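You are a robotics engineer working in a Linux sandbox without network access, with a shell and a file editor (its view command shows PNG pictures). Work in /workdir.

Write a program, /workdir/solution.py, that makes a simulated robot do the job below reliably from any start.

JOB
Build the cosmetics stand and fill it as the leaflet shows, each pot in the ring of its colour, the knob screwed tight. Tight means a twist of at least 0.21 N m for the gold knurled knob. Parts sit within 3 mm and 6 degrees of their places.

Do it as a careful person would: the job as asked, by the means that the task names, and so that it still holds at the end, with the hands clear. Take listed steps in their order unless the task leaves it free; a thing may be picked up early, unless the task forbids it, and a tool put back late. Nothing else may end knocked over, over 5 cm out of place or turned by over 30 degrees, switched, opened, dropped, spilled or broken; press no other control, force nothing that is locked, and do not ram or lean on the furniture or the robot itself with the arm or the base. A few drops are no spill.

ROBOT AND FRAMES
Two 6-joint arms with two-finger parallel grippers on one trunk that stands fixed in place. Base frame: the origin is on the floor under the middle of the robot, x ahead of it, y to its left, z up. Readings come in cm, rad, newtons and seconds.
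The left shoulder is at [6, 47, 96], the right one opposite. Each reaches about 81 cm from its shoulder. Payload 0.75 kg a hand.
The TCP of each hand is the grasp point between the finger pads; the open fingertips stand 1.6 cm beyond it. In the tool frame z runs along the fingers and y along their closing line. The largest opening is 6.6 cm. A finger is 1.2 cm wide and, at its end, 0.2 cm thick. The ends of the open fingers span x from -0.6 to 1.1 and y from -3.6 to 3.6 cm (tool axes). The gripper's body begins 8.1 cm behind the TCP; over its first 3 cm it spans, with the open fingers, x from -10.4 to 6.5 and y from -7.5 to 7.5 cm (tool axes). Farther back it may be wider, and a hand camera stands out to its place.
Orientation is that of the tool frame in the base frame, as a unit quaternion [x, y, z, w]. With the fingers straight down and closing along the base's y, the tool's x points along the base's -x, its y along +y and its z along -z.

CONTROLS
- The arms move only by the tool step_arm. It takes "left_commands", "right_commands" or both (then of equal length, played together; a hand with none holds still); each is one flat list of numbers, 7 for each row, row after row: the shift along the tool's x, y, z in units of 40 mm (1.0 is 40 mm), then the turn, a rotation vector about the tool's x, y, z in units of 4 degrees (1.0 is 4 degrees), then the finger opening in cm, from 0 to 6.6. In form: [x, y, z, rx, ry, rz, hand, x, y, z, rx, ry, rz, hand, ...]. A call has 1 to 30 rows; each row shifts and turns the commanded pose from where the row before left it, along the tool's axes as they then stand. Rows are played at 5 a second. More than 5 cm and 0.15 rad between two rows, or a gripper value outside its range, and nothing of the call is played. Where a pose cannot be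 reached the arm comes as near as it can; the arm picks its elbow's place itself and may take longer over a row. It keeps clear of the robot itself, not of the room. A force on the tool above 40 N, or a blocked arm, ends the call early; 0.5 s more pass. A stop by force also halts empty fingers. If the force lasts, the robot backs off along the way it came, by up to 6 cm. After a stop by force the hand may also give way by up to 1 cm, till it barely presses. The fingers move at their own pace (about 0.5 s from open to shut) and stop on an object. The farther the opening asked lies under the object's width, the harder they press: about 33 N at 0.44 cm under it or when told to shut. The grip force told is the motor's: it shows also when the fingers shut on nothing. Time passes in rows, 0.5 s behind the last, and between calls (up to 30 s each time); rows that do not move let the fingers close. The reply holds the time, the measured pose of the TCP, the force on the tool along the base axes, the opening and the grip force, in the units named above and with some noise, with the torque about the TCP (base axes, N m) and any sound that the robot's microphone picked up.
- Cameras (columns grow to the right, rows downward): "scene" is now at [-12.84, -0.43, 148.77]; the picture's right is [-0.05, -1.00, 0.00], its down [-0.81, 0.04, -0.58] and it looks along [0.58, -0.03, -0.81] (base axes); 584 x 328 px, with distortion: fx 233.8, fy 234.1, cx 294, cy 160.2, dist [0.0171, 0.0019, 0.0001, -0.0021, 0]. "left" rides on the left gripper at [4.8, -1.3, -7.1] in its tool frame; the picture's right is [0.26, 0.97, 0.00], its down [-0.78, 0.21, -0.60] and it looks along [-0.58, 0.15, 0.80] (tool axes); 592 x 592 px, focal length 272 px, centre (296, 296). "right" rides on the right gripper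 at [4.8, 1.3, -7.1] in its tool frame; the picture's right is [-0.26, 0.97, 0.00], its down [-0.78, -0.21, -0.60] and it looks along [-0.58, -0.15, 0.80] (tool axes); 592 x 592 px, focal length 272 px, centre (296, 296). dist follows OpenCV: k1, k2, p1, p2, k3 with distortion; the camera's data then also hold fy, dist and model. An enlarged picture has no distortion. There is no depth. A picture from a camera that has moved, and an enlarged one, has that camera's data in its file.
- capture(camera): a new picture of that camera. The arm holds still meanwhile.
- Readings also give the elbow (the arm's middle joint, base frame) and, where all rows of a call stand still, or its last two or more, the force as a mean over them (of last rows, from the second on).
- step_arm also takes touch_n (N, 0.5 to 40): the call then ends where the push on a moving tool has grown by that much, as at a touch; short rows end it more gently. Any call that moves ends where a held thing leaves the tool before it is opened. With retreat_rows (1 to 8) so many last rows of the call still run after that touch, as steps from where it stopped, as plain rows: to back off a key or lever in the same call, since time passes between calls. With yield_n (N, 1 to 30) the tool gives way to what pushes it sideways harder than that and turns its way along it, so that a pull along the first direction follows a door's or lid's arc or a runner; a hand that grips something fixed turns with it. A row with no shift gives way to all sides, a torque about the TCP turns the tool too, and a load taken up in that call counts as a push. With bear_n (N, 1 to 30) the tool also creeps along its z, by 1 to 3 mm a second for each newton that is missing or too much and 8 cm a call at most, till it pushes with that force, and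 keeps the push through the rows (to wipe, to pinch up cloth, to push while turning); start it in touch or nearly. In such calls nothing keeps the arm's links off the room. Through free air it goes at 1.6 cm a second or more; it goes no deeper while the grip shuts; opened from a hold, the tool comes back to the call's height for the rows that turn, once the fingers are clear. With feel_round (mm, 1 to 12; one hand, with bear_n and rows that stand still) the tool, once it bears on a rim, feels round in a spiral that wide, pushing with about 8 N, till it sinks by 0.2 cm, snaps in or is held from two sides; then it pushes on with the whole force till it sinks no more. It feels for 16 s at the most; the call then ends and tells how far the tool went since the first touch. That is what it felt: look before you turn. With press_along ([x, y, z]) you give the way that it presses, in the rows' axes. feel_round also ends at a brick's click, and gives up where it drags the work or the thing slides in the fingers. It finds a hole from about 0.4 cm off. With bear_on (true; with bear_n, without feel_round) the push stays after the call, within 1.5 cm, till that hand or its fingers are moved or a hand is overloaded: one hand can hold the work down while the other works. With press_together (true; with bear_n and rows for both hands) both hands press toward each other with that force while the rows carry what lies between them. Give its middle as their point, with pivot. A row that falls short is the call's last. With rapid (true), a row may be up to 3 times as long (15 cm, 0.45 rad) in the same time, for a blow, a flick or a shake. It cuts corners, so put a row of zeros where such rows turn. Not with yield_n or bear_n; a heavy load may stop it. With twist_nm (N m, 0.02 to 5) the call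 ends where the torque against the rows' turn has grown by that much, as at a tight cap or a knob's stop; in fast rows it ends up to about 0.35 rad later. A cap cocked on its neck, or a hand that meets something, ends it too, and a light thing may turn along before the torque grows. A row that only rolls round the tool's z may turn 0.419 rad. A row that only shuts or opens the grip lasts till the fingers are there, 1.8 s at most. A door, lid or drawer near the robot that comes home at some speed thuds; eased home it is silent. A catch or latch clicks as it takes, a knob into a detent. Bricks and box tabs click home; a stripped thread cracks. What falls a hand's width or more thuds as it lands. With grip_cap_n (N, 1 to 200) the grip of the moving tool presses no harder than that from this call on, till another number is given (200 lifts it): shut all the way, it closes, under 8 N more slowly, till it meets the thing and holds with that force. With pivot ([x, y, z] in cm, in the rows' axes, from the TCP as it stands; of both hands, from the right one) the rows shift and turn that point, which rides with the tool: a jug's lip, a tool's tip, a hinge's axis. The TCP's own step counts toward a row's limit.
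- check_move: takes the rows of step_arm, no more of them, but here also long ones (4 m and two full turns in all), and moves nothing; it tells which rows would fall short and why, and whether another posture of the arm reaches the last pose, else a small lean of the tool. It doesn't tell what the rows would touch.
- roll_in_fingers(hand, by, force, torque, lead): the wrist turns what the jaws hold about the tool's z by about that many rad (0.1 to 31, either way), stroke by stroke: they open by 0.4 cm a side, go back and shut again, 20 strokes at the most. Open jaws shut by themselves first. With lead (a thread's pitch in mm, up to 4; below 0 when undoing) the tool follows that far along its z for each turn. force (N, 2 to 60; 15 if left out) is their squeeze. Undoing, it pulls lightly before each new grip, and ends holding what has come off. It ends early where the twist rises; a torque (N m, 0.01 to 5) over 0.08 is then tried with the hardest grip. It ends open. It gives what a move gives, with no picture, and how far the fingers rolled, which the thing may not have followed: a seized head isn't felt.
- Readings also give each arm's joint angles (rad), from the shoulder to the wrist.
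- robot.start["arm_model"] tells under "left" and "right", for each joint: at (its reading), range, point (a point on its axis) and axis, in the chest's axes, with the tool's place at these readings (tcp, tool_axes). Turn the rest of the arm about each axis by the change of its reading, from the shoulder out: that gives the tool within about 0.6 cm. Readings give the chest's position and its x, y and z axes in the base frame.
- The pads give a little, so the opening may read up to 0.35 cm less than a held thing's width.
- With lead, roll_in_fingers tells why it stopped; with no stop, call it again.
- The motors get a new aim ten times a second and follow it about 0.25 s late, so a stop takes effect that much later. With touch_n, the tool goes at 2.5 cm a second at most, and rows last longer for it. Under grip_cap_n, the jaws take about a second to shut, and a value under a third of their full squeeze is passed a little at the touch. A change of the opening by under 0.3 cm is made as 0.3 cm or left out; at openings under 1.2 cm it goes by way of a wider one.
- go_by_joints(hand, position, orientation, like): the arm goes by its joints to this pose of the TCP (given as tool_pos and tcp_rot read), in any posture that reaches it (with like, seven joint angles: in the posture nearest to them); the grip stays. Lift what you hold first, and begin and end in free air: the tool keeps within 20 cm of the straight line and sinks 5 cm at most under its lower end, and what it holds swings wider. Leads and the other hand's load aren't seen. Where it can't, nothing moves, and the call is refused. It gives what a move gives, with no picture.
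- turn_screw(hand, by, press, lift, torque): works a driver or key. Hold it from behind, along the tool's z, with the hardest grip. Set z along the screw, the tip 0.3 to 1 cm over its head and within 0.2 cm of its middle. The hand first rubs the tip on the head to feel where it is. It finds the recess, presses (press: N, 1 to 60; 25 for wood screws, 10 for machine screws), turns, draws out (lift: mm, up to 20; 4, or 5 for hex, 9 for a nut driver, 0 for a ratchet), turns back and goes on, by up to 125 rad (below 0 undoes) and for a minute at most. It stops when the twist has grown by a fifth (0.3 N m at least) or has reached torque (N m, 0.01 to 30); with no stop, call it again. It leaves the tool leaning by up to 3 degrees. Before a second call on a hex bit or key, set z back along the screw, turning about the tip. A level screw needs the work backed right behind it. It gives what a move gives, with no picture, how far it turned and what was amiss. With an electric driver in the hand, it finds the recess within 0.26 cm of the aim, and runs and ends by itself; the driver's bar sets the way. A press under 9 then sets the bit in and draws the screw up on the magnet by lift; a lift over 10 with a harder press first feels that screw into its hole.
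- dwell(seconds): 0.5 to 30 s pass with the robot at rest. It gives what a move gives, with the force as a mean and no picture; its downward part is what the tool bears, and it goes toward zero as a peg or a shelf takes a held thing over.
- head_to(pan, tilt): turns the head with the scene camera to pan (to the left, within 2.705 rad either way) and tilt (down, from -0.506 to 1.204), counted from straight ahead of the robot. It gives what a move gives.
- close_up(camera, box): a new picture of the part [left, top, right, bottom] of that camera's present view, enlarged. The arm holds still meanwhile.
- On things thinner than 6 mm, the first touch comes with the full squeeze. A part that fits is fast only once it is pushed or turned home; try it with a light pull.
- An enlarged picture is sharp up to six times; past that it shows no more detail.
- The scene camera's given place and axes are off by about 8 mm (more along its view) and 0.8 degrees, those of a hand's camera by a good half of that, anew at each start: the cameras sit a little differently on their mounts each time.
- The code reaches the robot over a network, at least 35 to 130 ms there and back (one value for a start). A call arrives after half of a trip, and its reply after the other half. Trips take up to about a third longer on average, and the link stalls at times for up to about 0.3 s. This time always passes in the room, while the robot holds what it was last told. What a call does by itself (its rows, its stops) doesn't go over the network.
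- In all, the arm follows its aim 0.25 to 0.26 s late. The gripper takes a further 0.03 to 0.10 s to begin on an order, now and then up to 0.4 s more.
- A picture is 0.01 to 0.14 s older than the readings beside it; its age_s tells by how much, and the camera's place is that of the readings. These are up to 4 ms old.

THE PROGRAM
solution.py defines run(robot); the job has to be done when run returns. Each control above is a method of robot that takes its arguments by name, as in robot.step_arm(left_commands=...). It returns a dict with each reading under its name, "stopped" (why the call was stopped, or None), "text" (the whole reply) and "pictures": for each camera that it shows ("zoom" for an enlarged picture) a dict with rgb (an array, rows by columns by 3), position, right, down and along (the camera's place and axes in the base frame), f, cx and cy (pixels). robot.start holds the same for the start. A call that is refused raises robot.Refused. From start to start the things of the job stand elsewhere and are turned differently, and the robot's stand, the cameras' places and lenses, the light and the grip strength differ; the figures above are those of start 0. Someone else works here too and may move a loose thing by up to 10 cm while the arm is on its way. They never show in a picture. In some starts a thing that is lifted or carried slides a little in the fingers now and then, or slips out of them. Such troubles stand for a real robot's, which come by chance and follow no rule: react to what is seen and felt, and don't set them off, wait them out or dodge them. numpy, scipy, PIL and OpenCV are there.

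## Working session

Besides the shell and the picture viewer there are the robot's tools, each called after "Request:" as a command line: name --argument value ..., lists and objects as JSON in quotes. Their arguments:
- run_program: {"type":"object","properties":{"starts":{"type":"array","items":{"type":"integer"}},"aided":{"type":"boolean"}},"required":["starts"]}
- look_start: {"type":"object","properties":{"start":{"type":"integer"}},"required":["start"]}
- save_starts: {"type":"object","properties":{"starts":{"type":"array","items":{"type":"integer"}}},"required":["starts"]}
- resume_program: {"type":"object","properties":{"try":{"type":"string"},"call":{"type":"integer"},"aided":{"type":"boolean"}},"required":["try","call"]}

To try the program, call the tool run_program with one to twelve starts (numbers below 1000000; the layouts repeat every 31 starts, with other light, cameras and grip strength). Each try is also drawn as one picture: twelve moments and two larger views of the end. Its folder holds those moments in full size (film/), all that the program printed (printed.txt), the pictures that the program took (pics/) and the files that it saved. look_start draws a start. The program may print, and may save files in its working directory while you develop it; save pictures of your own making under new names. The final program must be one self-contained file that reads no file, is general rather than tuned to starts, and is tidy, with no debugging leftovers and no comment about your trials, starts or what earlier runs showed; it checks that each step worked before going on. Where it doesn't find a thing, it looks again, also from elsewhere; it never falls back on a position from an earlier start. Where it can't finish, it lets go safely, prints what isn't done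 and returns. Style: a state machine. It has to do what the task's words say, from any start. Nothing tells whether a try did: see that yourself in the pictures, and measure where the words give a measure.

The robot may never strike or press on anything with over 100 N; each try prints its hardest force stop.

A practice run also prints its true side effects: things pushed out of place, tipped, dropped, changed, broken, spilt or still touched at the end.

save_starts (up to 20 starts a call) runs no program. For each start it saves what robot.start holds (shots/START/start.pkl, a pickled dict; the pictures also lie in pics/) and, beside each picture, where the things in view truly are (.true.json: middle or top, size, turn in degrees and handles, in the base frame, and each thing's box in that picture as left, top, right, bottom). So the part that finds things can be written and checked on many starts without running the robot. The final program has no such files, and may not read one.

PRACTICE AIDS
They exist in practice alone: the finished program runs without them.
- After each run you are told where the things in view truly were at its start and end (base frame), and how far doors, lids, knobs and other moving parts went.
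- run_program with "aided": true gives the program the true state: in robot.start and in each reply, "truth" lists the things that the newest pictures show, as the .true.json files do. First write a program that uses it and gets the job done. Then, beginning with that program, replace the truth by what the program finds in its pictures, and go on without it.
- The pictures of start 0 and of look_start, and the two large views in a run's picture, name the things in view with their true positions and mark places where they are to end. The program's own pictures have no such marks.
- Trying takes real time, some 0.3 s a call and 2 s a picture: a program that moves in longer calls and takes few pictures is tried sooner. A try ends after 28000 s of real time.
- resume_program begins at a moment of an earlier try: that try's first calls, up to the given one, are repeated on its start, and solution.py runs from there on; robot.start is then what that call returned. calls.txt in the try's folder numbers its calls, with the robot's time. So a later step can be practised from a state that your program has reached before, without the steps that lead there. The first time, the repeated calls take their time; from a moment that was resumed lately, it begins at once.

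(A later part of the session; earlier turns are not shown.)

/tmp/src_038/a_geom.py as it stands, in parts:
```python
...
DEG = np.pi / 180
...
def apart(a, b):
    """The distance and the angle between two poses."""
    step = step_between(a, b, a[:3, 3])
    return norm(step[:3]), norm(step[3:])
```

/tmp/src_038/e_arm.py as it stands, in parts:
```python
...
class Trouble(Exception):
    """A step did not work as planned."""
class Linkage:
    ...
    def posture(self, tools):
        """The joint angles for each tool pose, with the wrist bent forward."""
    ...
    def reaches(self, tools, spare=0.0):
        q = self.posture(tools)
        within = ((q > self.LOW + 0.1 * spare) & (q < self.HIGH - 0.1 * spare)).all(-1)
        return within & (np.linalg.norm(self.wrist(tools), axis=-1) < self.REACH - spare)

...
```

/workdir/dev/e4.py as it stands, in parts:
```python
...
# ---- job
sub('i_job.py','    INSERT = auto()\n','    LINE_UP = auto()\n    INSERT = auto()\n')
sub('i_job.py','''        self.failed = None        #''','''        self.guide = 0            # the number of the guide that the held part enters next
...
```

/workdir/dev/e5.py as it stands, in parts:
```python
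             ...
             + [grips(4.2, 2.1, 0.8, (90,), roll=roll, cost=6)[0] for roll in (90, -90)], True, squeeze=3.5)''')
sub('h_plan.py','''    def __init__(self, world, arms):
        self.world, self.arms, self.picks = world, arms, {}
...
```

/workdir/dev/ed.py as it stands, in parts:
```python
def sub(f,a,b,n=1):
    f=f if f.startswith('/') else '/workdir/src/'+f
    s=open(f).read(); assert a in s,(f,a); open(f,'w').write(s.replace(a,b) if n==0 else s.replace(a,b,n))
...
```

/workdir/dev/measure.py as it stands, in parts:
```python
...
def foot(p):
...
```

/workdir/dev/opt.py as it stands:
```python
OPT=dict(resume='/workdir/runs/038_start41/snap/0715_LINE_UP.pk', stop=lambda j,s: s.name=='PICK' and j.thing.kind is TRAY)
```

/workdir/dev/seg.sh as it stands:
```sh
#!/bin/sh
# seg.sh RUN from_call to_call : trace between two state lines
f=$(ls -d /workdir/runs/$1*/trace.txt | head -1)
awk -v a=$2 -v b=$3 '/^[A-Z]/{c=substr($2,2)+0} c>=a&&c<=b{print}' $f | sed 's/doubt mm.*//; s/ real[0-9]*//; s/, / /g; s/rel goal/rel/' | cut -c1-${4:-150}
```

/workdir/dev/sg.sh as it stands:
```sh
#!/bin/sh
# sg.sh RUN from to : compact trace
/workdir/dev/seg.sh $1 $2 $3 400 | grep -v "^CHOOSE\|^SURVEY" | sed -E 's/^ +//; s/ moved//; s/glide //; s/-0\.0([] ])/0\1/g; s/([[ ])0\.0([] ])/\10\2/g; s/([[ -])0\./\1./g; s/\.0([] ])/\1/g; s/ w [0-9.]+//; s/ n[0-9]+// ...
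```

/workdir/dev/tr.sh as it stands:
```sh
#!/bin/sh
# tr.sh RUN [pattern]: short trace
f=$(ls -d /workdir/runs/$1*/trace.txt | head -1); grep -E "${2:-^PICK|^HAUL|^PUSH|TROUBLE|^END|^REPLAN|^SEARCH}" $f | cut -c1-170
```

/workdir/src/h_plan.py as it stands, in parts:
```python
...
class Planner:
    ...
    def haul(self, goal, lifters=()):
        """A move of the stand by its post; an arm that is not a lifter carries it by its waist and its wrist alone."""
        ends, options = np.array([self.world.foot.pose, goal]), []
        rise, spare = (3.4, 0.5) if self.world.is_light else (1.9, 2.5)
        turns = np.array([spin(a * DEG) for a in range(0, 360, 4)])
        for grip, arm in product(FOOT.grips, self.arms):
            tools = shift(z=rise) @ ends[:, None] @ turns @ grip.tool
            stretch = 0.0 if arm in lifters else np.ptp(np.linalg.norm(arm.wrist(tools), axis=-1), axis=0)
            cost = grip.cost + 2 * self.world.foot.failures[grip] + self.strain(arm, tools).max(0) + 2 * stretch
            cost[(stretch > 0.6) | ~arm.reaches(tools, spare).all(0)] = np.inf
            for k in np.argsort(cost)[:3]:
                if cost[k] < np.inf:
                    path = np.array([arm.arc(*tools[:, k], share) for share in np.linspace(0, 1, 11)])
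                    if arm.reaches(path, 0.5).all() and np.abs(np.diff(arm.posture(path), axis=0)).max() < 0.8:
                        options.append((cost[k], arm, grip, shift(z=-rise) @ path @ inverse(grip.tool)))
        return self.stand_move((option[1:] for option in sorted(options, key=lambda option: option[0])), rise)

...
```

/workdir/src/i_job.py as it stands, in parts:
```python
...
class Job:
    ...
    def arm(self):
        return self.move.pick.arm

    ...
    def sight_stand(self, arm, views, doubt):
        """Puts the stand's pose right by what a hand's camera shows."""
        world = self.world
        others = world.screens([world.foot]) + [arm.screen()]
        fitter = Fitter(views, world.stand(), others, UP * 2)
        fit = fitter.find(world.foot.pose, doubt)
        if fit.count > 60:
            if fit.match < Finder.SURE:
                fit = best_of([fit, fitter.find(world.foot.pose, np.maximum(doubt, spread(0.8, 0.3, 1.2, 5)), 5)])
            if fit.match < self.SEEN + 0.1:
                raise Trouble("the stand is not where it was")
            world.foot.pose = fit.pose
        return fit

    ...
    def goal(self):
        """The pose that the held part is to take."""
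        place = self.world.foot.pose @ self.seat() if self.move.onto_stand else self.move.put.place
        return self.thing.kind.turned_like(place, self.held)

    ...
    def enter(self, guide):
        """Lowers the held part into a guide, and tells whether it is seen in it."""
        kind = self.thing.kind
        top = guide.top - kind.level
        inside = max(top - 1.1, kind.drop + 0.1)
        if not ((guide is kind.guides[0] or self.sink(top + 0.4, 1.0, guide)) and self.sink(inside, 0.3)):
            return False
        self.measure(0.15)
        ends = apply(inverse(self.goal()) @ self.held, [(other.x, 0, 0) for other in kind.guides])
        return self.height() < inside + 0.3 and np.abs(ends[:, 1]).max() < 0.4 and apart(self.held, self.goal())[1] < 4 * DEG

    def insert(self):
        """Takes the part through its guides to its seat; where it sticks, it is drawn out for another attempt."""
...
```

View /workdir/v/a.png

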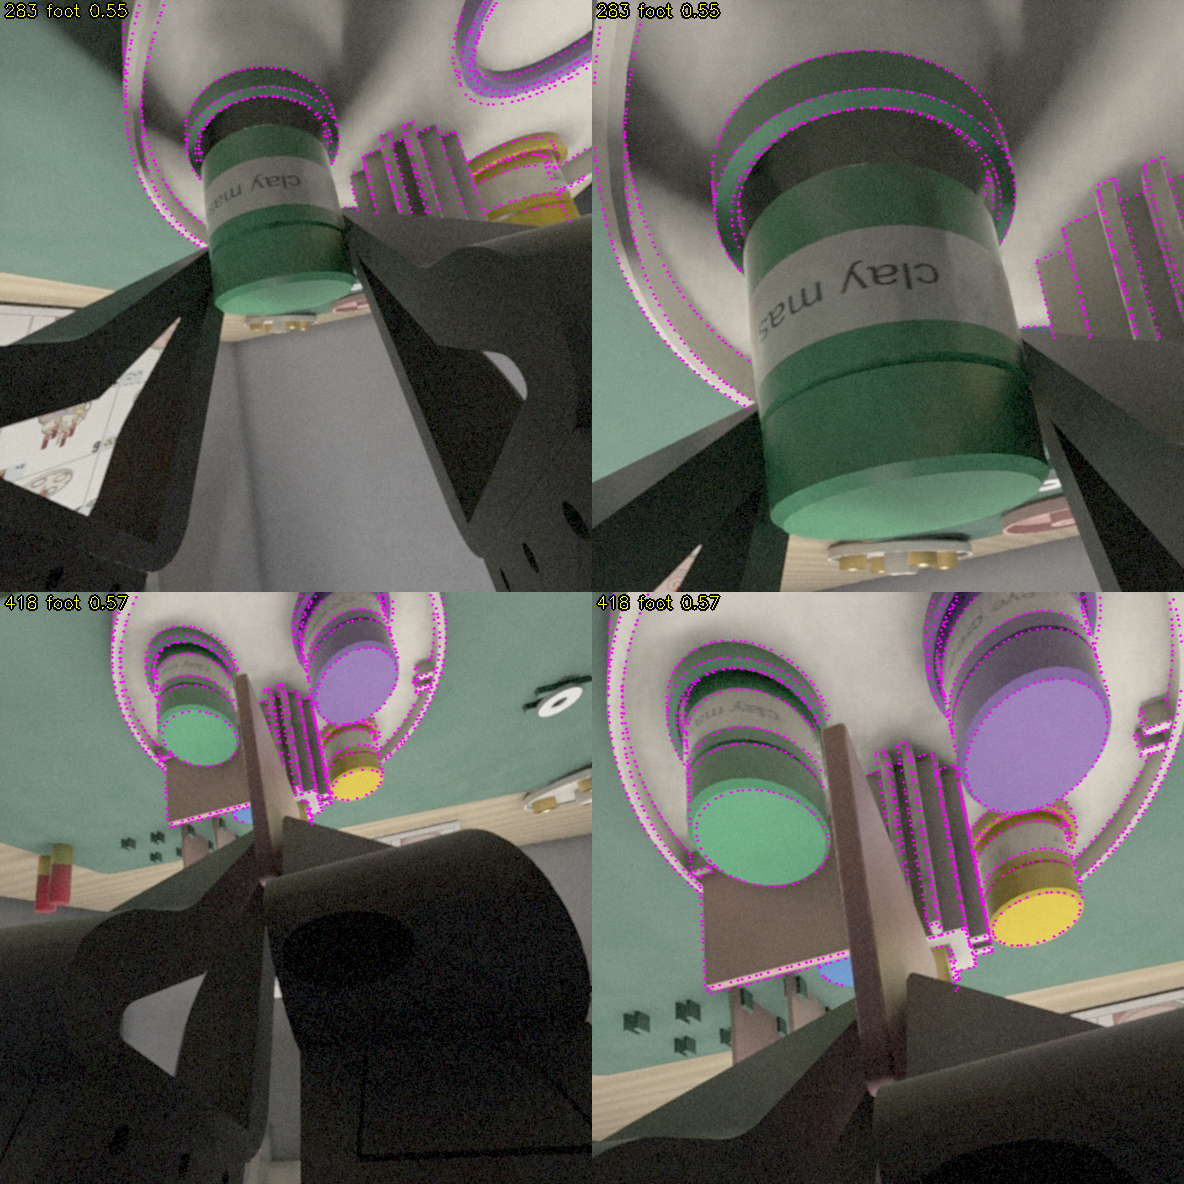

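```bash
cd /workdir; python3 - <<'E'
import sys; sys.path.insert(0,'dev')
from ed import *
sub('i_job.py','''            if fit.match < self.SEEN + 0.1:
                raise Trouble("the stand is not where it was")''','''            if fit.match < self.SEEN + 0.1 * min(apart(world.foot.pose, fit.pose)[0] / 0.6, 1):
                raise Trouble("the stand is not where it was")''')
sub('i_job.py','apart(self.held, self.goal())[1] < 4 * DEG','apart(self.held, self.goal())[1] < 7 * DEG')
sub('h_plan.py','''                    if arm.reaches(path, 0.5).all() and np.abs(np.diff(arm.posture(path), axis=0)).max() < 0.8:''','''                    q = arm.posture(path)
                    if arm.reaches(path, 0.5).all() and np.abs(np.diff(q, axis=0)).max() < 0.8 and q[:, 4].min() > 0.5:''')
E
echo 'OPT={}' > dev/opt.py; ./build.sh dev/hooks.py; cd dev; time python3 sim.py 8 10 13 2>&1 | tail -12 | cut -c1-600
```

```text
2677 solution.py
8 18s 27 
10 25s 30 
13 23s 26 
real	1m6.738s
user	1m6.394s
sys	0m0.464s
```

Request:
run_program --starts '[20,21,22,23,24,25]' --aided false

```text
start 20: the program ran to its end; ended at 1516 s after 1080 calls; force stops 0; side effects: none; picture: runs/042_start20/film.png
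truly, at the start (base frame, cm): cream stand foot middle [55.5, 11.1, 85.3], turned -173.0 degrees; grooved cream column middle [38.9, 27.8, 78.5], turned -160.0 degrees; small green pot middle [34.0, -25.3, 76.6], turned -116.0 degrees; pink divider middle [60.0, -4.2, 78.0], turned 0.0 degrees; red lipstick middle [42.8, -30.5, 77.6], turned -111.0 degrees; small blue pot middle [46.8, -24.7, 77.1], turned 109.0 degrees; pink divider middle [60.0, -8.2, 78.0], turned 0.0 degrees; red lipstick middle [64.4, -34.1, 77.6], turned 167.0 degrees; small yellow pot middle [33.8, 5.9, 76.1], turned -133.0 degrees; pink divider middle [60.0, -12.2, 78.0], turned 0.0 degrees; red lipstick middle [52.1, -31.5, 77.6], turned -25.0 degrees; small purple pot middle [50.2, -15.9, 77.1], turned 55.0 degrees; pink divider middle [60.0, -16.2, 78.0], turned 0.0 degrees; red lipstick middle [39.2, -32.0, 77.6], turned 92.0 degrees; cream lipstick tray middle [58.3, 40.8, 76.3], turned -90.0 degrees; gold spacer middle [39.1, 17.9, 78.3], turned 134.0 degrees
truly, at the end (base frame, cm): cream stand foot middle [42.4, 14.1, 85.3], turned -20.0 degrees; pink divider middle [37.4, 15.8, 79.0], turned -20.0 degrees; red lipstick middle [40.3, 18.7, 87.1], turned 103.0 degrees; small blue pot middle [40.0, 19.2, 78.1], turned 75.0 degrees; pink divider middle [40.6, 9.1, 79.0], turned 71.0 degrees; red lipstick middle [44.5, 9.6, 87.1], turned -164.0 degrees; small yellow pot middle [37.3, 11.6, 78.1], turned -30.0 degrees; pink divider middle [44.2, 18.9, 79.0], turned -110.0 degrees; red lipstick middle [37.9, 12.0, 87.1], turned 121.0 degrees; small purple pot middle [44.9, 8.9, 78.1], turned 170.0 degrees; cream lipstick tray middle [42.4, 14.1, 84.3], turned -20.0 degrees; pink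 top dish middle [42.4, 14.1, 93.0], turned -57.0 degrees; gold knurled knob middle [42.4, 14.1, 95.5], turned 167.0 degrees
pick: the left arm stopped: stopped in row 2 (left hand): the held thing left the tool; the commanded pose is now the measured one
done

start 21: the program ran to its end; ended at 1417 s after 1029 calls; force stops 0; side effects: none; picture: runs/042_start21/film.png
truly, at the start (base frame, cm): cream stand foot middle [49.3, -2.0, 85.3], turned -97.0 degrees; grooved cream column middle [34.3, 0.8, 78.5], turned 21.0 degrees; small green pot middle [23.7, -32.7, 76.1], turned -82.0 degrees; pink divider middle [50.0, -14.2, 78.0], turned 0.0 degrees; red lipstick middle [48.4, -41.2, 77.6], turned 62.0 degrees; small blue pot middle [30.8, -42.8, 76.0], turned 0.0 degrees; pink divider middle [50.0, -18.2, 78.0], turned 0.0 degrees; red lipstick middle [35.8, -34.5, 78.6], turned 176.0 degrees; small yellow pot middle [24.3, -14.2, 76.6], turned -32.0 degrees; pink divider middle [50.0, -22.2, 78.0], turned 0.0 degrees; red lipstick middle [49.4, -37.1, 78.6], turned -100.0 degrees; small purple pot middle [41.0, -22.9, 77.1], turned 153.0 degrees; pink divider middle [50.0, -26.2, 78.0], turned 0.0 degrees; red lipstick middle [30.5, -32.9, 78.6], turned 155.0 degrees; cream lipstick tray middle [50.3, 37.5, 76.3], turned 1.0 degrees; gold spacer middle [39.4, 12.8, 78.3], turned -94.0 degrees
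truly, at the end (base frame, cm): cream stand foot middle [33.0, 5.6, 85.3], turned 96.0 degrees; small green pot middle [28.6, 9.2, 78.1], turned 29.0 degrees; pink divider middle [32.5, 10.7, 79.0], turned -83.0 degrees; red lipstick middle [29.1, 8.7, 87.1], turned -112.0 degrees; small blue pot middle [29.4, 1.1, 78.1], turned -98.0 degrees; small yellow pot middle [37.4, 1.9, 78.1], turned -23.0 degrees; pink divider middle [33.4, 0.4, 79.0], turned 97.0 degrees; red lipstick middle [29.8, 1.8, 87.1], turned 58.0 degrees; pink divider middle [27.9, 5.1, 79.0], turned 7.0 degrees; red lipstick middle [36.1, 9.5, 87.1], turned -50.0 degrees; cream lipstick tray middle [33.0, 5.6, 84.3], turned -174.0 degrees; pink top dish middle [33.0, 5.6, 93.0], turned 55.0 degrees; gold knurled knob middle [33.0, 5.6, 95.5], turned 104.0 degrees
done

start 22: the program ran to its end; ended at 1763 s after 1205 calls; force stops 0; side effects: none; picture: runs/042_start22/film.png
truly, at the start (base frame, cm): cream stand foot middle [48.3, 5.3, 85.3], turned -87.0 degrees; grooved cream column middle [30.5, 23.2, 78.5], turned -1.0 degrees; small green pot middle [33.0, -38.6, 76.1], turned -65.0 degrees; pink divider middle [51.3, -9.5, 78.0], turned 0.0 degrees; red lipstick middle [47.8, -37.1, 77.6], turned -163.0 degrees; small blue pot middle [37.2, -25.3, 77.1], turned 66.0 degrees; pink divider middle [51.3, -13.5, 78.0], turned 0.0 degrees; red lipstick middle [55.1, -37.3, 77.6], turned 52.0 degrees; small yellow pot middle [32.1, -8.4, 77.1], turned -33.0 degrees; pink divider middle [51.3, -17.5, 78.0], turned 0.0 degrees; red lipstick middle [39.8, -31.1, 78.6], turned -21.0 degrees; small purple pot middle [22.4, -28.8, 76.0], turned 93.0 degrees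; pink divider middle [51.3, -21.5, 78.0], turned 0.0 degrees; red lipstick middle [33.1, -15.8, 78.6], turned 167.0 degrees; cream lipstick tray middle [48.1, 39.9, 76.3], turned 67.0 degrees; gold spacer middle [36.0, 18.7, 78.3], turned -118.0 degrees
truly, at the end (base frame, cm): cream stand foot middle [31.0, 6.2, 85.3], turned 36.0 degrees; pink divider middle [28.0, 10.4, 79.0], turned -53.0 degrees; red lipstick middle [29.9, 1.3, 87.1], turned 97.0 degrees; small blue pot middle [25.4, 7.1, 78.1], turned 115.0 degrees; pink divider middle [26.7, 3.1, 79.0], turned 37.0 degrees; red lipstick middle [26.1, 7.3, 87.1], turned 11.0 degrees; small yellow pot middle [30.1, 0.6, 78.1], turned 153.0 degrees; pink divider middle [35.1, 9.3, 79.0], turned -143.0 degrees; red lipstick middle [32.0, 11.1, 87.1], turned 156.0 degrees; cream lipstick tray middle [31.0, 6.2, 84.3], turned 123.0 degrees; pink top dish middle [31.0, 6.3, 93.0], turned -88.0 degrees; gold knurled knob middle [31.0, 6.2, 95.5], turned -149.0 degrees
pick: the right arm stopped: stopped in row 7 (right hand): the held thing left the tool; the commanded pose is now the measured one
carry: the right arm fell short
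survey: the left arm fell short
done

start 23: the program ran to its end; ended at 1741 s after 1231 calls; force stops 0; side effects: none; picture: runs/042_start23/film.png
truly, at the start (base frame, cm): cream stand foot middle [43.6, 0.1, 85.3], turned -87.0 degrees; grooved cream column middle [32.1, 19.8, 78.5], turned 58.0 degrees; small green pot middle [23.5, -25.5, 76.0], turned 87.0 degrees; pink divider middle [51.6, -14.1, 78.0], turned 0.0 degrees; red lipstick middle [48.8, -37.3, 78.6], turned -4.0 degrees; small blue pot middle [42.6, -28.6, 77.1], turned -91.0 degrees; pink divider middle [51.6, -18.1, 78.0], turned 0.0 degrees; red lipstick middle [40.4, -19.4, 78.6], turned -121.0 degrees; small yellow pot middle [23.2, -4.5, 76.0], turned 91.0 degrees; pink divider middle [51.6, -22.1, 78.0], turned 0.0 degrees; red lipstick middle [51.3, -41.7, 77.6], turned 48.0 degrees; small purple pot middle [39.3, -37.3, 77.1], turned 47.0 degrees; pink divider middle [51.6, -26.1, 78.0], turned 0.0 degrees; red lipstick middle [36.1, -44.0, 77.6], turned -28.0 degrees; cream lipstick tray middle [53.8, 34.8, 76.3], turned -49.0 degrees; gold spacer middle [23.8, 11.7, 77.3], turned 150.0 degrees
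truly, at the end (base frame, cm): cream stand foot middle [34.1, -6.6, 85.3], turned 84.0 degrees; grooved cream column middle [34.1, -6.6, 79.5], turned 175.0 degrees; small green pot middle [30.6, -2.2, 78.1], turned -159.0 degrees; pink divider middle [29.0, -5.6, 79.0], turned 1.0 degrees; red lipstick middle [30.0, -9.5, 87.1], turned -103.0 degrees; small blue pot middle [29.7, -10.1, 78.1], turned 83.0 degrees; pink divider middle [39.2, -7.1, 79.0], turned 173.0 degrees; red lipstick middle [31.2, -2.5, 87.1], turned -8.0 degrees; small yellow pot middle [37.7, -11.0, 78.1], turned 0.0 degrees; pink divider middle [33.6, -11.7, 79.0], turned 83.0 degrees; red lipstick middle [37.0, -10.6, 87.1], turned -35.0 degrees; small purple pot middle [38.5, -3.0, 78.1], turned 145.0 degrees; pink divider middle [34.7, -1.5, 79.0], turned -97.0 degrees; cream lipstick tray middle [34.1, -6.6, 84.3], turned 171.0 degrees; pink top dish middle [34.1, -6.6, 93.0], turned -31.0 degrees; gold knurled knob middle [34.1, -6.6, 95.5], turned -126.0 degrees
done

start 24: the program ran to its end; ended at 1413 s after 1049 calls; force stops 0; side effects: none; picture: runs/042_start24/film.png
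truly, at the start (base frame, cm): cream stand foot middle [51.5, 19.2, 85.3], turned -89.0 degrees; grooved cream column middle [36.6, 4.3, 78.5], turned -69.0 degrees; small green pot middle [46.6, -14.7, 77.1], turned -68.0 degrees; pink divider middle [55.0, 0.8, 78.0], turned 0.0 degrees; red lipstick middle [46.4, -19.9, 78.6], turned -32.0 degrees; small blue pot middle [31.8, -8.5, 77.1], turned 47.0 degrees; pink divider middle [55.0, -3.2, 78.0], turned 0.0 degrees; red lipstick middle [59.9, -16.3, 78.6], turned 94.0 degrees; small yellow pot middle [28.6, 4.7, 76.1], turned -170.0 degrees; pink divider middle [55.0, -7.2, 78.0], turned 0.0 degrees; red lipstick middle [37.9, -13.4, 78.6], turned 78.0 degrees; small purple pot middle [55.1, -25.4, 76.1], turned -39.0 degrees; pink divider middle [55.0, -11.2, 78.0], turned 0.0 degrees; red lipstick middle [40.4, -27.2, 77.6], turned -86.0 degrees; cream lipstick tray middle [56.6, 52.0, 76.3], turned -122.0 degrees; gold spacer middle [50.1, 34.7, 78.3], turned 0.0 degrees
truly, at the end (base frame, cm): cream stand foot middle [46.4, 17.7, 85.3], turned 118.0 degrees; small green pot middle [40.9, 19.3, 78.1], turned 170.0 degrees; pink divider middle [41.6, 15.2, 79.0], turned 29.0 degrees; red lipstick middle [44.9, 12.9, 87.1], turned 86.0 degrees; small blue pot middle [44.6, 12.2, 78.1], turned -137.0 degrees; pink divider middle [48.7, 13.1, 79.0], turned 118.0 degrees; red lipstick middle [41.5, 19.2, 87.1], turned 122.0 degrees; pink divider middle [44.0, 22.2, 79.0], turned -62.0 degrees; red lipstick middle [47.8, 22.5, 87.1], turned 89.0 degrees; cream lipstick tray middle [46.3, 17.7, 84.3], turned 118.0 degrees; gold spacer middle [46.4, 17.7, 88.9], turned -153.0 degrees; pink top dish middle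 [46.4, 17.7, 93.0], turned -43.0 degrees; gold knurled knob middle [46.4, 17.7, 95.5], turned -124.0 degrees
haul: the right arm stopped: stopped in row 18 (right hand): the held thing left the tool; the commanded pose is now the measured one
done

start 25: the program ran to its end; ended at 1332 s after 969 calls; force stops 0; side effects: none; picture: runs/042_start25/film.png
truly, at the start (base frame, cm): cream stand foot middle [33.2, 3.1, 85.3], turned 170.0 degrees; grooved cream column middle [32.4, 23.9, 78.5], turned -72.0 degrees; small green pot middle [49.7, -33.4, 77.1], turned -34.0 degrees; pink divider middle [52.6, -13.2, 78.0], turned 1.0 degrees; red lipstick middle [51.2, -40.4, 77.6], turned 156.0 degrees; small blue pot middle [42.1, -43.1, 76.1], turned -98.0 degrees; pink divider middle [52.6, -17.2, 78.0], turned 1.0 degrees; red lipstick middle [35.7, -44.4, 77.6], turned 58.0 degrees; small yellow pot middle [48.2, 11.5, 77.1], turned 162.0 degrees; pink divider middle [52.7, -21.2, 78.0], turned 1.0 degrees; red lipstick middle [29.7, -29.9, 78.6], turned 10.0 degrees; small purple pot middle [29.7, -36.4, 77.1], turned 72.0 degrees; pink divider middle [52.7, -25.2, 78.0], turned 1.0 degrees; red lipstick middle [38.9, -36.8, 78.6], turned 49.0 degrees; cream lipstick tray middle [50.4, 31.8, 76.3], turned -89.0 degrees; gold spacer middle [23.9, 18.4, 77.3], turned 129.0 degrees
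truly, at the end (base frame, cm): cream stand foot middle [35.0, -9.2, 85.3], turned -10.0 degrees; pink divider middle [35.9, -4.0, 79.0], turned -99.0 degrees; red lipstick middle [38.0, -13.0, 87.1], turned -32.0 degrees; small blue pot middle [31.7, -4.4, 78.1], turned 12.0 degrees; pink divider middle [40.0, -10.0, 79.0], turned 171.0 degrees; red lipstick middle [38.9, -6.1, 87.1], turned -57.0 degrees; small yellow pot middle [30.4, -12.4, 78.1], turned -135.0 degrees; pink divider middle [34.1, -14.3, 79.0], turned 81.0 degrees; red lipstick middle [31.9, -5.2, 87.1], turned -136.0 degrees; small purple pot middle [38.3, -13.7, 78.1], turned -14.0 degrees; pink divider middle [29.8, -8.2, 79.0], turned -9.0 degrees; red lipstick middle [31.0, -12.1, 87.1], turned -50.0 degrees; cream lipstick tray middle [35.0, -9.1, 84.3], turned 83.0 degrees; gold spacer middle [35.0, -9.1, 88.9], turned 105.0 degrees; pink top dish middle [35.0, -9.1, 93.0], turned -40.0 degrees; gold knurled knob middle [35.0, -9.2, 95.5], turned 114.0 degrees
pick: the yellow pot is not well in the hand
done
```

```bash
cd /workdir; ls runs/042_start23 | head -20; ls dev; python3 dev/stat.py 042
```

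```text
calls.txt
film
film.png
fits
pics
printed.txt
snap
solution.py
trace.txt
__pycache__
cal1.pk
cal1.py
cal2.py
cal3.py
core.py
d1.py
d1b.py
d2.py
d3.py
d4.py
d5.py
d6.py
dims.py
e1.py
e2.py
e3.py
e4.py
e5.py
ed.py
hooks.py
jid.py
jq.py
jq2.py
l2.py
layouts.py
lib0.py
measure.py
mosaic.py
opt.py
p1.py
p2.py
p3.py
p4.py
p5.py
p6.py
p7.py
p8.py
p9.py
q1.py
q2.py
q3.py
q4.py
q5.py
q6.py
q7.py
q8.py
q9.py
rect.py
run_cal.py
seg.sh
sg.sh
sim.py
simfrom.py
stat.py
surv0.py
t1.py
t2.py
t3.py
t4.py
t5.py
t6.py
tfind.py
tr.sh
vf.py
x1.py
042_start20 26 | divider:r40[c337] f1 F20 | divider:r40[c396] f1 F16 | lipstick:r35[c646] L2R1 F4 | knob:l0[c958] T1 F0
042_start21 24 | divider:r32[c344] f1 F22 | divider:r32[c427] L2f1R1 F9 | divider:r32[c570] f1 F25 | knob:l0[c927]  F10
042_start22 28 | blue:r30[c256] T1 F0 | divider:r32[c493] L3f3R2T1 F24 | HAUL:l15[c633] T1 F0 | lipstick:r35[c886] L2R1 F6
042_start23 32 | divider:r40[c462] L4I3f3R1 F15 | divider:r32[c758] f1 F17
042_start24 25 | divider:r40[c348] f1 F16 | HAUL:r30[c450] T1 F0 | divider:l40[c579] f1 F14 | tray:l35[c618]  F12 | washer:l10[c890] f1 F16
042_start25 23 | yellow:l30[c114] T1 F0
```

View /workdir/runs/042_start23/film.png

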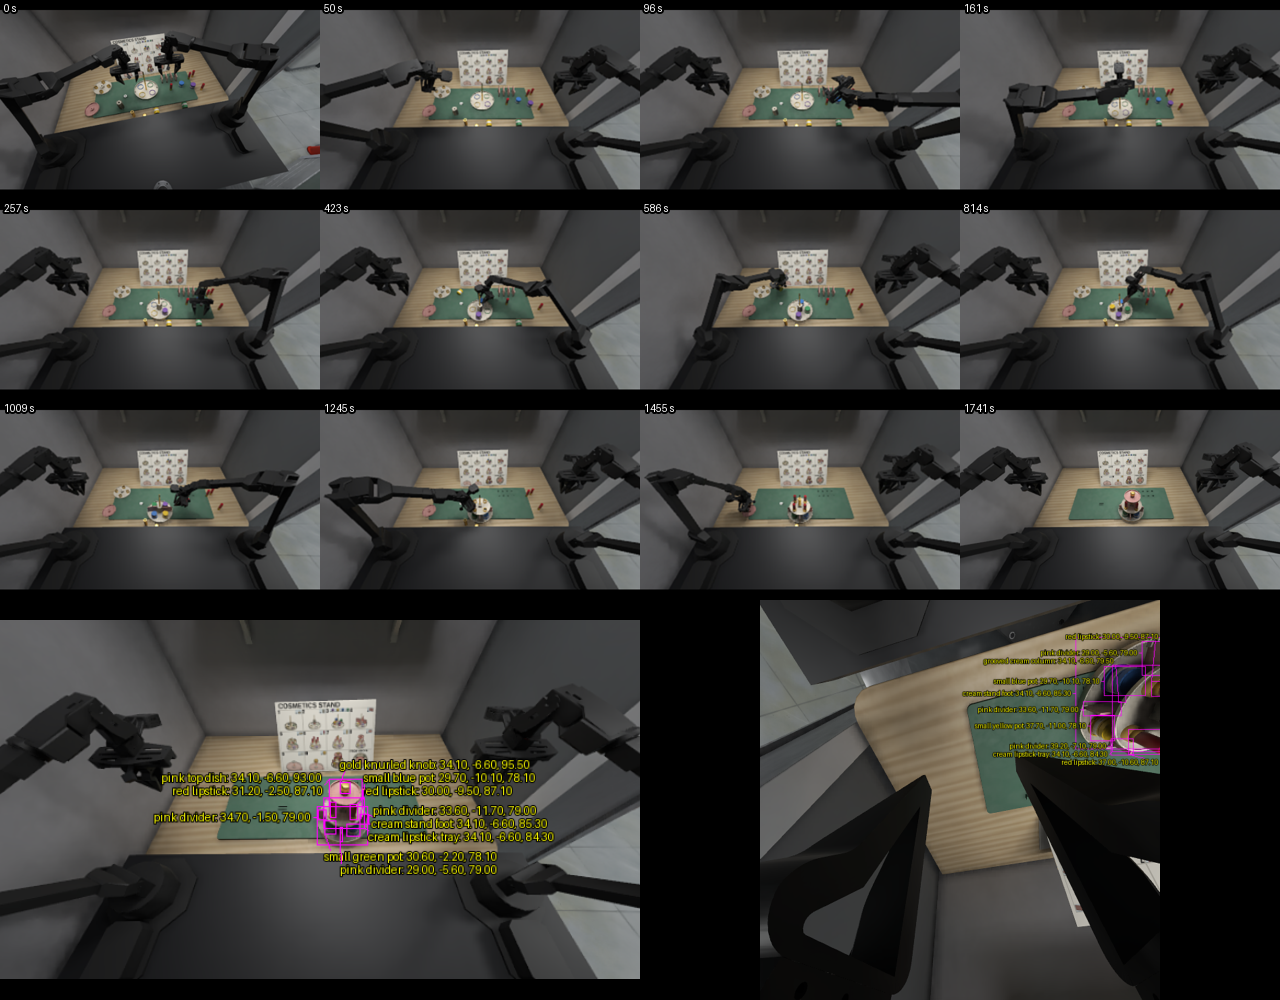

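```bash
cd /workdir; dev/tr.sh 042_start23 | cut -c1-110; dev/sg.sh 042_start23 462 600 170
```

```text
HAUL c72 t104 real113 HAUL r30 to (34,0) +0
PICK c99 t141 real152 column l57 cost 2.4 from [30.8, 19.1, 75.0] lean 0
PICK c142 t193 real229 purple pot r30 cost 1.9 from [37.5, -38.1, 75.0] lean 0
PICK c183 t248 real298 green pot r52 cost 2.8 from [16.8, -25.8, 76.0] lean 89
PICK c185 t253 real303 green pot r55 cost 4.1 from [18.4, -26.0, 75.6] lean 89
PICK c188 t257 real310 yellow pot r52 cost 5.0 from [17.4, -3.5, 76.0] lean 90
HAUL c191 t263 real322 HAUL r30 to (35,2) -60
PICK c217 t309 real376 ASIDE yellow pot l110 cost 5.8 from [23.6, -5.2, 76.0] lean 89
HAUL c244 t351 real420 HAUL r30 to (33,0) +0
PICK c270 t382 real463 blue pot r30 cost 2.3 from [40.9, -29.5, 75.0] lean 0
PICK c308 t438 real536 ASIDE green pot r90 cost 4.8 from [23.8, -26.3, 76.0] lean 90
PICK c335 t478 real583 ASIDE green pot r75 cost 4.6 from [50.6, -34.9, 77.1] lean 91
PICK c361 t512 real621 green pot r62 cost 9.3 from [50.6, -34.8, 77.0] lean 90
PICK c399 t563 real686 ASIDE yellow pot l110 cost 5.1 from [49.1, 19.2, 77.0] lean 89
PICK c425 t596 real725 yellow pot l55 cost 8.3 from [49.2, 16.4, 77.0] lean 89
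PICK c462 t648 real793 divider r40 cost 2.0 from [49.9, -15.0, 75.0] lean 0
REPLAN c475 t670 real824 
PICK c589 t859 real1173 divider r32 cost 2.3 from [49.9, -27.0, 75.0] lean 0
HAUL c633 t914 real1255 HAUL l30 to (33,1) +144
PICK c659 t957 real1320 divider r32 cost 2.4 from [49.9, -19.0, 75.0] lean 0
PICK c704 t1013 real1402 ASIDE lipstick r45 cost 2.9 from [38.7, -20.2, 75.0] lean 0
HAUL c733 t1054 real1441 HAUL l15 to (32,1) +90
PICK c758 t1091 real1494 divider r32 cost 2.3 from [49.9, -23.0, 75.0] lean 0
PICK c805 t1159 real1616 tray l35 cost 4.6 from [52.7, 33.9, 75.0] lean 0
PICK c851 t1216 real1693 lipstick l35 cost 0.7 from [47.3, 8.3, 74.9] lean 1
PICK c884 t1255 real1748 lipstick r35 cost 1.1 from [49.4, -42.6, 74.0] lean 0
PICK c918 t1299 real1799 lipstick r35 cost 1.1 from [46.9, -38.2, 75.0] lean 0
PICK c949 t1341 real1862 lipstick r35 cost 3.5 from [34.2, -44.8, 74.0] lean 0
PICK c980 t1381 real1909 spacer l35 cost 1.4 from [22.4, 11.1, 74.0] lean 0
PICK c1031 t1445 real2001 dish l20 cost 3.9 from [33.4, 39.9, 74.8] lean 9
PICK c1065 t1490 real2069 washer l10 cost 3.3 from [39.7, 16.1, 75.7] lean 0
SEARCH c1097 t1528 real2126 
PUSH c1101 t1533 real2135 HAUL l40 to (32,-7) +0
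PICK c1126 t1569 real2220 knob r0 cost 2.6 from [20.3, 3.5, 74.0] lean 0
END c1231 t1741 real2602
PICK c462 t648 divider r40 cost 2 from [49.9 -15 75] lean 0
fit082 divider m0.72 [.06 -.03 -.08] [0 -.6 .5] 
settle True 2 [.12 .01 .05] [.2 .5 -.2]
c467 [1.73 -.03 -1.87] got [1.73 -.06 -1.85] F [-7 -7 4] 
c468 [.38 .03 -.48] got [.38 .06 -.51] F [-6 -7 4] 
c469 [.19 -.04 -.21] got [.16 0 -.14] F [-7 -7 5] 
grip 0 -> .29 33.2 tool [.04 .04 -.01]
c471 [0  4.6] got [-.21 -.16 2.97] F [0 0 -7] rel [17.71 4.24 1.7] [-1.1 .1 54.8]
c472 [0  1.63] got [.08 .1 1.67] F [-1 0 -6] rel [17.67 4.38 3.37] [-1 .1 55.1]
CARRY c472 t664 
LINE_UP c473 t670 
fit083 divider m0.69 [.18 .37 0] [-1.9 -.6 -4.8] 
fit084 foot m0.68 [-.2 -.07 -.05] [.1 0 0] 
fit085 column m0.78 [.02 -.07 0] [0 0 -.6] 
REPLAN c475 t670 
CARRY c475 t670 
LINE_UP c476 t673 
fit086 divider m0.79 [-.06 .1 -.1] [1.1 .7 0] 
fit087 divider m0.77 [0  0] [0 0 0] 
fit088 foot m0.69 [-.01 .02 -.01] [0 .1 .1] 
fit089 column m0.81 [.03 -.04 0] [0 0 -.6] 
settle False 6 [.06 -.04 0] [-.3 -.2 0]
fit090 divider m0.79 [-.01 .02 -.01] [0 -.1 .1] 
fit091 divider m0.78 [0  0] [.1 -.1 .1] 
fit092 foot m0.70 [.02 0 ] [0 .1 0] 
fit093 column m0.80 [.01 -.02 0] [0 0 -.2] 
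settle False 6 [-.11 -.02 .07] [0 -.3 0]
fit094 divider m0.78 [-.02 .01 -.01] [-.1 -.1 0] 
fit095 divider m0.78 [0 0 0] [0 0 0] 
fit096 foot m0.70 [-.01 .02 0] [0 0 ] 
fit097 column m0.81 [0 -.01 0] [0 0 .1] 
settle True 5 [.02 -.01 .03] [.1 -.2 -.2]
fit098 divider m0.78 [-.01 .02 -.01] [-.1 -.1 0] 
fit099 divider m0.78 [0  0] [0 0 0] 
fit100 foot m0.70 [0 -.04 -.02] [0 0 0] 
fit101 column m0.81 [0 -.01 0] [0 0 0] 
INSERT c501 t703 
c502 [0  -1.91] got [.24 .3 -1] F [-4 -6 10] rel [.14 -.33 6.79] [-.6 -.6 -.3]
feel c503 t713 rel [-.19 -.31 6.24] [-.7 -.5 -.8] F [0 0 0]  | stopped in row 2 (right hand): it sank and bears again or is held from two sides; the commanded pose is now
c504 [0  -.39] got [.01 .01 0] F [1 0 4] rel [-.18 -.34 6.25] [-1 -.6 -.8]
c505 [0  -.39] got [.05 .04 0] F [-2 -1 5] rel [-.17 -.42 6.25] [-1.3 -.7 -.7]
feel c506 t732 rel [-.24 -.98 .2] [-1.4 -.9 -1.2] F [4 3 1]  | stopped in row 2 (right hand): it sank and bears again or is held from two sides; the commanded pose is now
fit102 divider m0.75 [-.03 .2 -.07] [0 1.7 -1] 
fit103 divider m0.64 [.05 .04 0] [-.7 .9 -.8] 
fit104 foot m0.67 [.01 -.04 .05] [-.1 .1 .1] 
fit105 column m0.39 [-.01 -.01 0] [0 0 -.5] 
c509 [0  8.62] got [-.41 -.34 7.23] F [0 1 -7] rel [-.19 -.26 7.39] [1 -1 -2.2]
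c510 [0  1.39] got [-.01 .01 1.41] F [0  -8] rel [-.18 -.25 8.8] [1 -1 -2.1]
LINE_UP c510 t738 
fit106 divider m0.74 [-.03 .19 -.01] [2.5 1.5 -1.5] 
fit107 foot m0.64 [-.04 .03 -.03] [.1 -.2 -.5] 
fit108 column m0.72 [-.01 .01 0] [0 0 -2.2] 
settle False 6 [-.01 .26 .19] [-.2 .2 -.1]
fit109 divider m0.77 [-.04 .04 -.01] [.6 .1 .1] 
fit110 divider m0.72 [-.01 0 0] [.1 -.1 .1] 
fit111 foot m0.72 [-.01 -.01 -.01] [0 .1 0] 
fit112 column m0.84 [0  0] [0 0 -.9] 
settle False 6 [-.02 .07 .06] [-.1 .1 0]
fit113 divider m0.81 [-.03 .05 0] [.6 .2 -.1] 
fit114 divider m0.74 [.01 .01 0] [.1 -.1 -.3] 
fit115 foot m0.73 [.02 0 .01] [0 0 ] 
fit116 column m0.83 [-.01 .01 0] [0 0 -.3] 
settle True 3 [-.06 -.01 -.07] [-.4 -.2 .1]
fit117 divider m0.81 [-.01 .07 -.01] [.3 .4 -.5] 
fit118 divider m0.74 [.03 .03 0] [-.2 .2 -.6] 
fit119 foot m0.74 [-.01 -.01 .01] [0 0 ] 
fit120 column m0.84 [0 .01 0] [0 0 .2] 
INSERT c533 t766 
c534 [0  -1.82] got [.11 .1 -1.68] F [2 0 4] rel [-.01 -.08 5.99] [.3 .2 -.3]
fit121 divider m0.85 [-.01 .07 -.01] [.5 .1 -.5] 
fit122 divider m0.79 [.02 .02 0] [.1 -.1 -.5] 
fit123 foot m0.71 [-.03 0 0] [0 0 .1] 
fit124 column m0.82 [0 -.01 0] [0 0 .4] 
c537 [-.13 .11 -3] got [.14 .1 -2.87] F [2 1 4] rel [0 -.27 3.13] [0 .2 -.8]
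c538 [-.23 .05 -1.69] got [-.08 .14 -1.65] F [5 2 3] rel [.16 -.29 1.48] [0 .2 -.8]
c539 [0  -1.43] got [.01 .1 -.6] F [-7 -8 15] rel [.31 -.37 .91] [.3 -.6 -1.5]
feel c540 t792 rel [.41 -.49 .78] [.6 -.4 -1.6] F [-4 -4 9]  | head pan tilt: [0 .902]
c541 [0  8.02] got [-.39 -.55 5.7] F [1 2 -7] rel [.16 .33 6.46] [2.2 0 -1]
c542 [0  2.32] got [.03 0 2.41] F [4 4 -6] rel [.15 .29 8.87] [2 .1 -1]
LINE_UP c542 t797 
fit125 divider m0.82 [.02 -.02 .02] [.2 -.3 0] 
fit126 divider m0.80 [.01 .01 0] [.2 -.3 0] 
fit127 foot m0.62 [.05 .02 -.01] [0 0 0] 
fit128 column m0.35 [0 .02 0] [0 0 -.8] 
settle False 6 [-.01 .18 .34] [-.2 -.2 0]
fit129 divider m0.74 [.01 -.03 -.02] [0 .1 .1] 
fit130 divider m0.73 [-.01 -.01 0] [-.1 .1 .1] 
fit131 foot m0.61 [-.03 .02 0] [0  0] 
fit132 column m0.40 [.03 .03 0] [0 0 -1.4] 
settle False 6 [-.03 .13 .14] [.3 0 -.3]
fit133 divider m0.76 [-.02 .03 .07] [-.4 -.3 0] 
fit134 divider m0.74 [0  0] [0 0 0] 
fit135 foot m0.61 [.03 0 .02] [0  0] 
fit136 column m0.35 [.01 .03 0] [0 0 -.9] 
settle False 6 [-.02 -.11 .05] [-.7 -.1 .1]
fit137 divider m0.73 [.02 -.03 -.02] [0 0 .1] 
fit138 divider m0.72 [0 0 0] [0 0 .1] 
fit139 foot m0.60 [-.04 -.01 -.01] [0 0 0] 
fit140 column m0.40 [0 -.01 0] [0 0 -1.8] 
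INSERT c568 t832 
c569 [0  -1.92] got [.23 .17 -1.62] F [3 2 4] rel [-.05 -.14 6.15] [.3 .1 .3]
c570 [0  -.3] got [-.01 .01 -.31] F [1 -1 3] rel [-.03 -.13 5.84] [.4 .1 .3]
fit141 divider m0.84 [.13 -.08 .09] [-.6 -.6 -.6] 
fit142 divider m0.73 [.04 .04 0] [.1 -.1 -.6] 
fit143 foot m0.61 [.04 0 .01] [0 0 .1] 
fit144 column m0.41 [.04 .03 0] [0 0 -1.2] 
c573 [-.16 .06 -3] got [-.05 .17 -2.97] F [3 2 4] rel [.2 -.2 2.85] [.1 0 -.3]
c574 [0  -1.41] got [-.03 .01 -1.39] F [3 2 4] rel [.23 -.19 1.46] [.1 0 -.5]
c575 [0  -1.41] got [-.02 .04 -.86] F [-11 -11 12] rel [.3 -.17 .61] [.7 -.3 -1]
c576 [0  -.56] got [-.15 .16 -.77] F [-5 -4 8] rel [.53 -.14 -.15] [.8 -.5 -1]
fit145 divider m0.80 [.02 -.04 .05] [-.7 0 -.5] 
fit146 divider m0.79 [-.02 -.02 0] [-.3 .3 -.3] 
fit147 foot m0.66 [0 -.04 .03] [-.1 0 0] 
fit148 column m0.33 [.02 .02 0] [0  .4] 
RELEASE c578 t845 
grip 2 -> 1.99 0 tool [.05 -.13 -.5]
c580 [2.94 -3.6 5.93] got [2.44 -3.77 4.16] F [0 -1 -6] 
fit149 foot m0.61 [-.01 .02 0] [.1 .1 .1] 
fit150 divider m0.78 [-.06 .26 -.08] [.9 1.1 -.8] 
fit151 divider m0.69 [.06 .08 0] [0 0 -.8] 
PICK c589 t859 divider r32 cost 2.3 from [49.9 -27 75] lean 0
fit152 divider m0.85 [-.34 -.04 -.07] [-.1 -.3 .5] 
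settle True 2 [.03 -.02 -.03] [-.1 .2 .2]
c594 [1.42 .01 -2.21] got [1.42 -.02 -2.31] F [-8 -4 5] 
c595 [.32 .03 -.42] got [.28 .1 -.33] F [-8 -4 6] 
c596 [.2 -.07 -.34] got [.27 -.05 -.31] F [-7 -4 5] 
grip 0 -> .29 33.4 tool [.04 0 .02]
c598 [0  4.6] got [-.31 -.09 3.25] F [-1 -1 -8] rel [2.08 -32.46 2.18] [-.6 .8 -35.6]
c599 [0  1.35] got [.07 .02 1.35] F [0 0 -8] rel [2.14 -32.48 3.53] [-.6 .8 -35.6]
CARRY c599 t875 
LINE_UP c600 t878 
fit153 divider m0.74 [.11 .01 .12] [.2 .6 0] 
fit154 divider m0.66 [.04 -.06 0] [.4 .3 -.4] 
fit155 foot m0.63 [0 .03 .01] [-.1 0 .1] 
fit156 column m0.66 [-.04 -.02 0] [0  1.9] 
settle False 6 [-.05 -.02 -.02] [.2 .2 -.1]
fit157 divider m0.75 [.01 .02 .03] [-.1 .3 .1] 
fit158 divider m0.72 [0 0 0] [.1 .1 -.1] 
fit159 foot m0.67 [0 0 -.01] [0 -.1 0] 
fit160 column m0.63 [-.02 .01 0] [0  .9] 
settle True 2 [.05 -.02 .03] [0 -.1 0]
fit161 divider m0.75 [-.01 .01 .04] [-.3 .3 .1] 
fit162 divider m0.74 [0 0 0] [0  0] 
fit163 foot m0.69 [0 .01 0] [0 0 0] 
fit164 column m0.71 [-.02 0 ] [0  .6] 
```

```bash
cd /workdir/dev; python3 vf.py 042_start23 140 144 146 148 151 156 z; 
```

```text
(no output)
```

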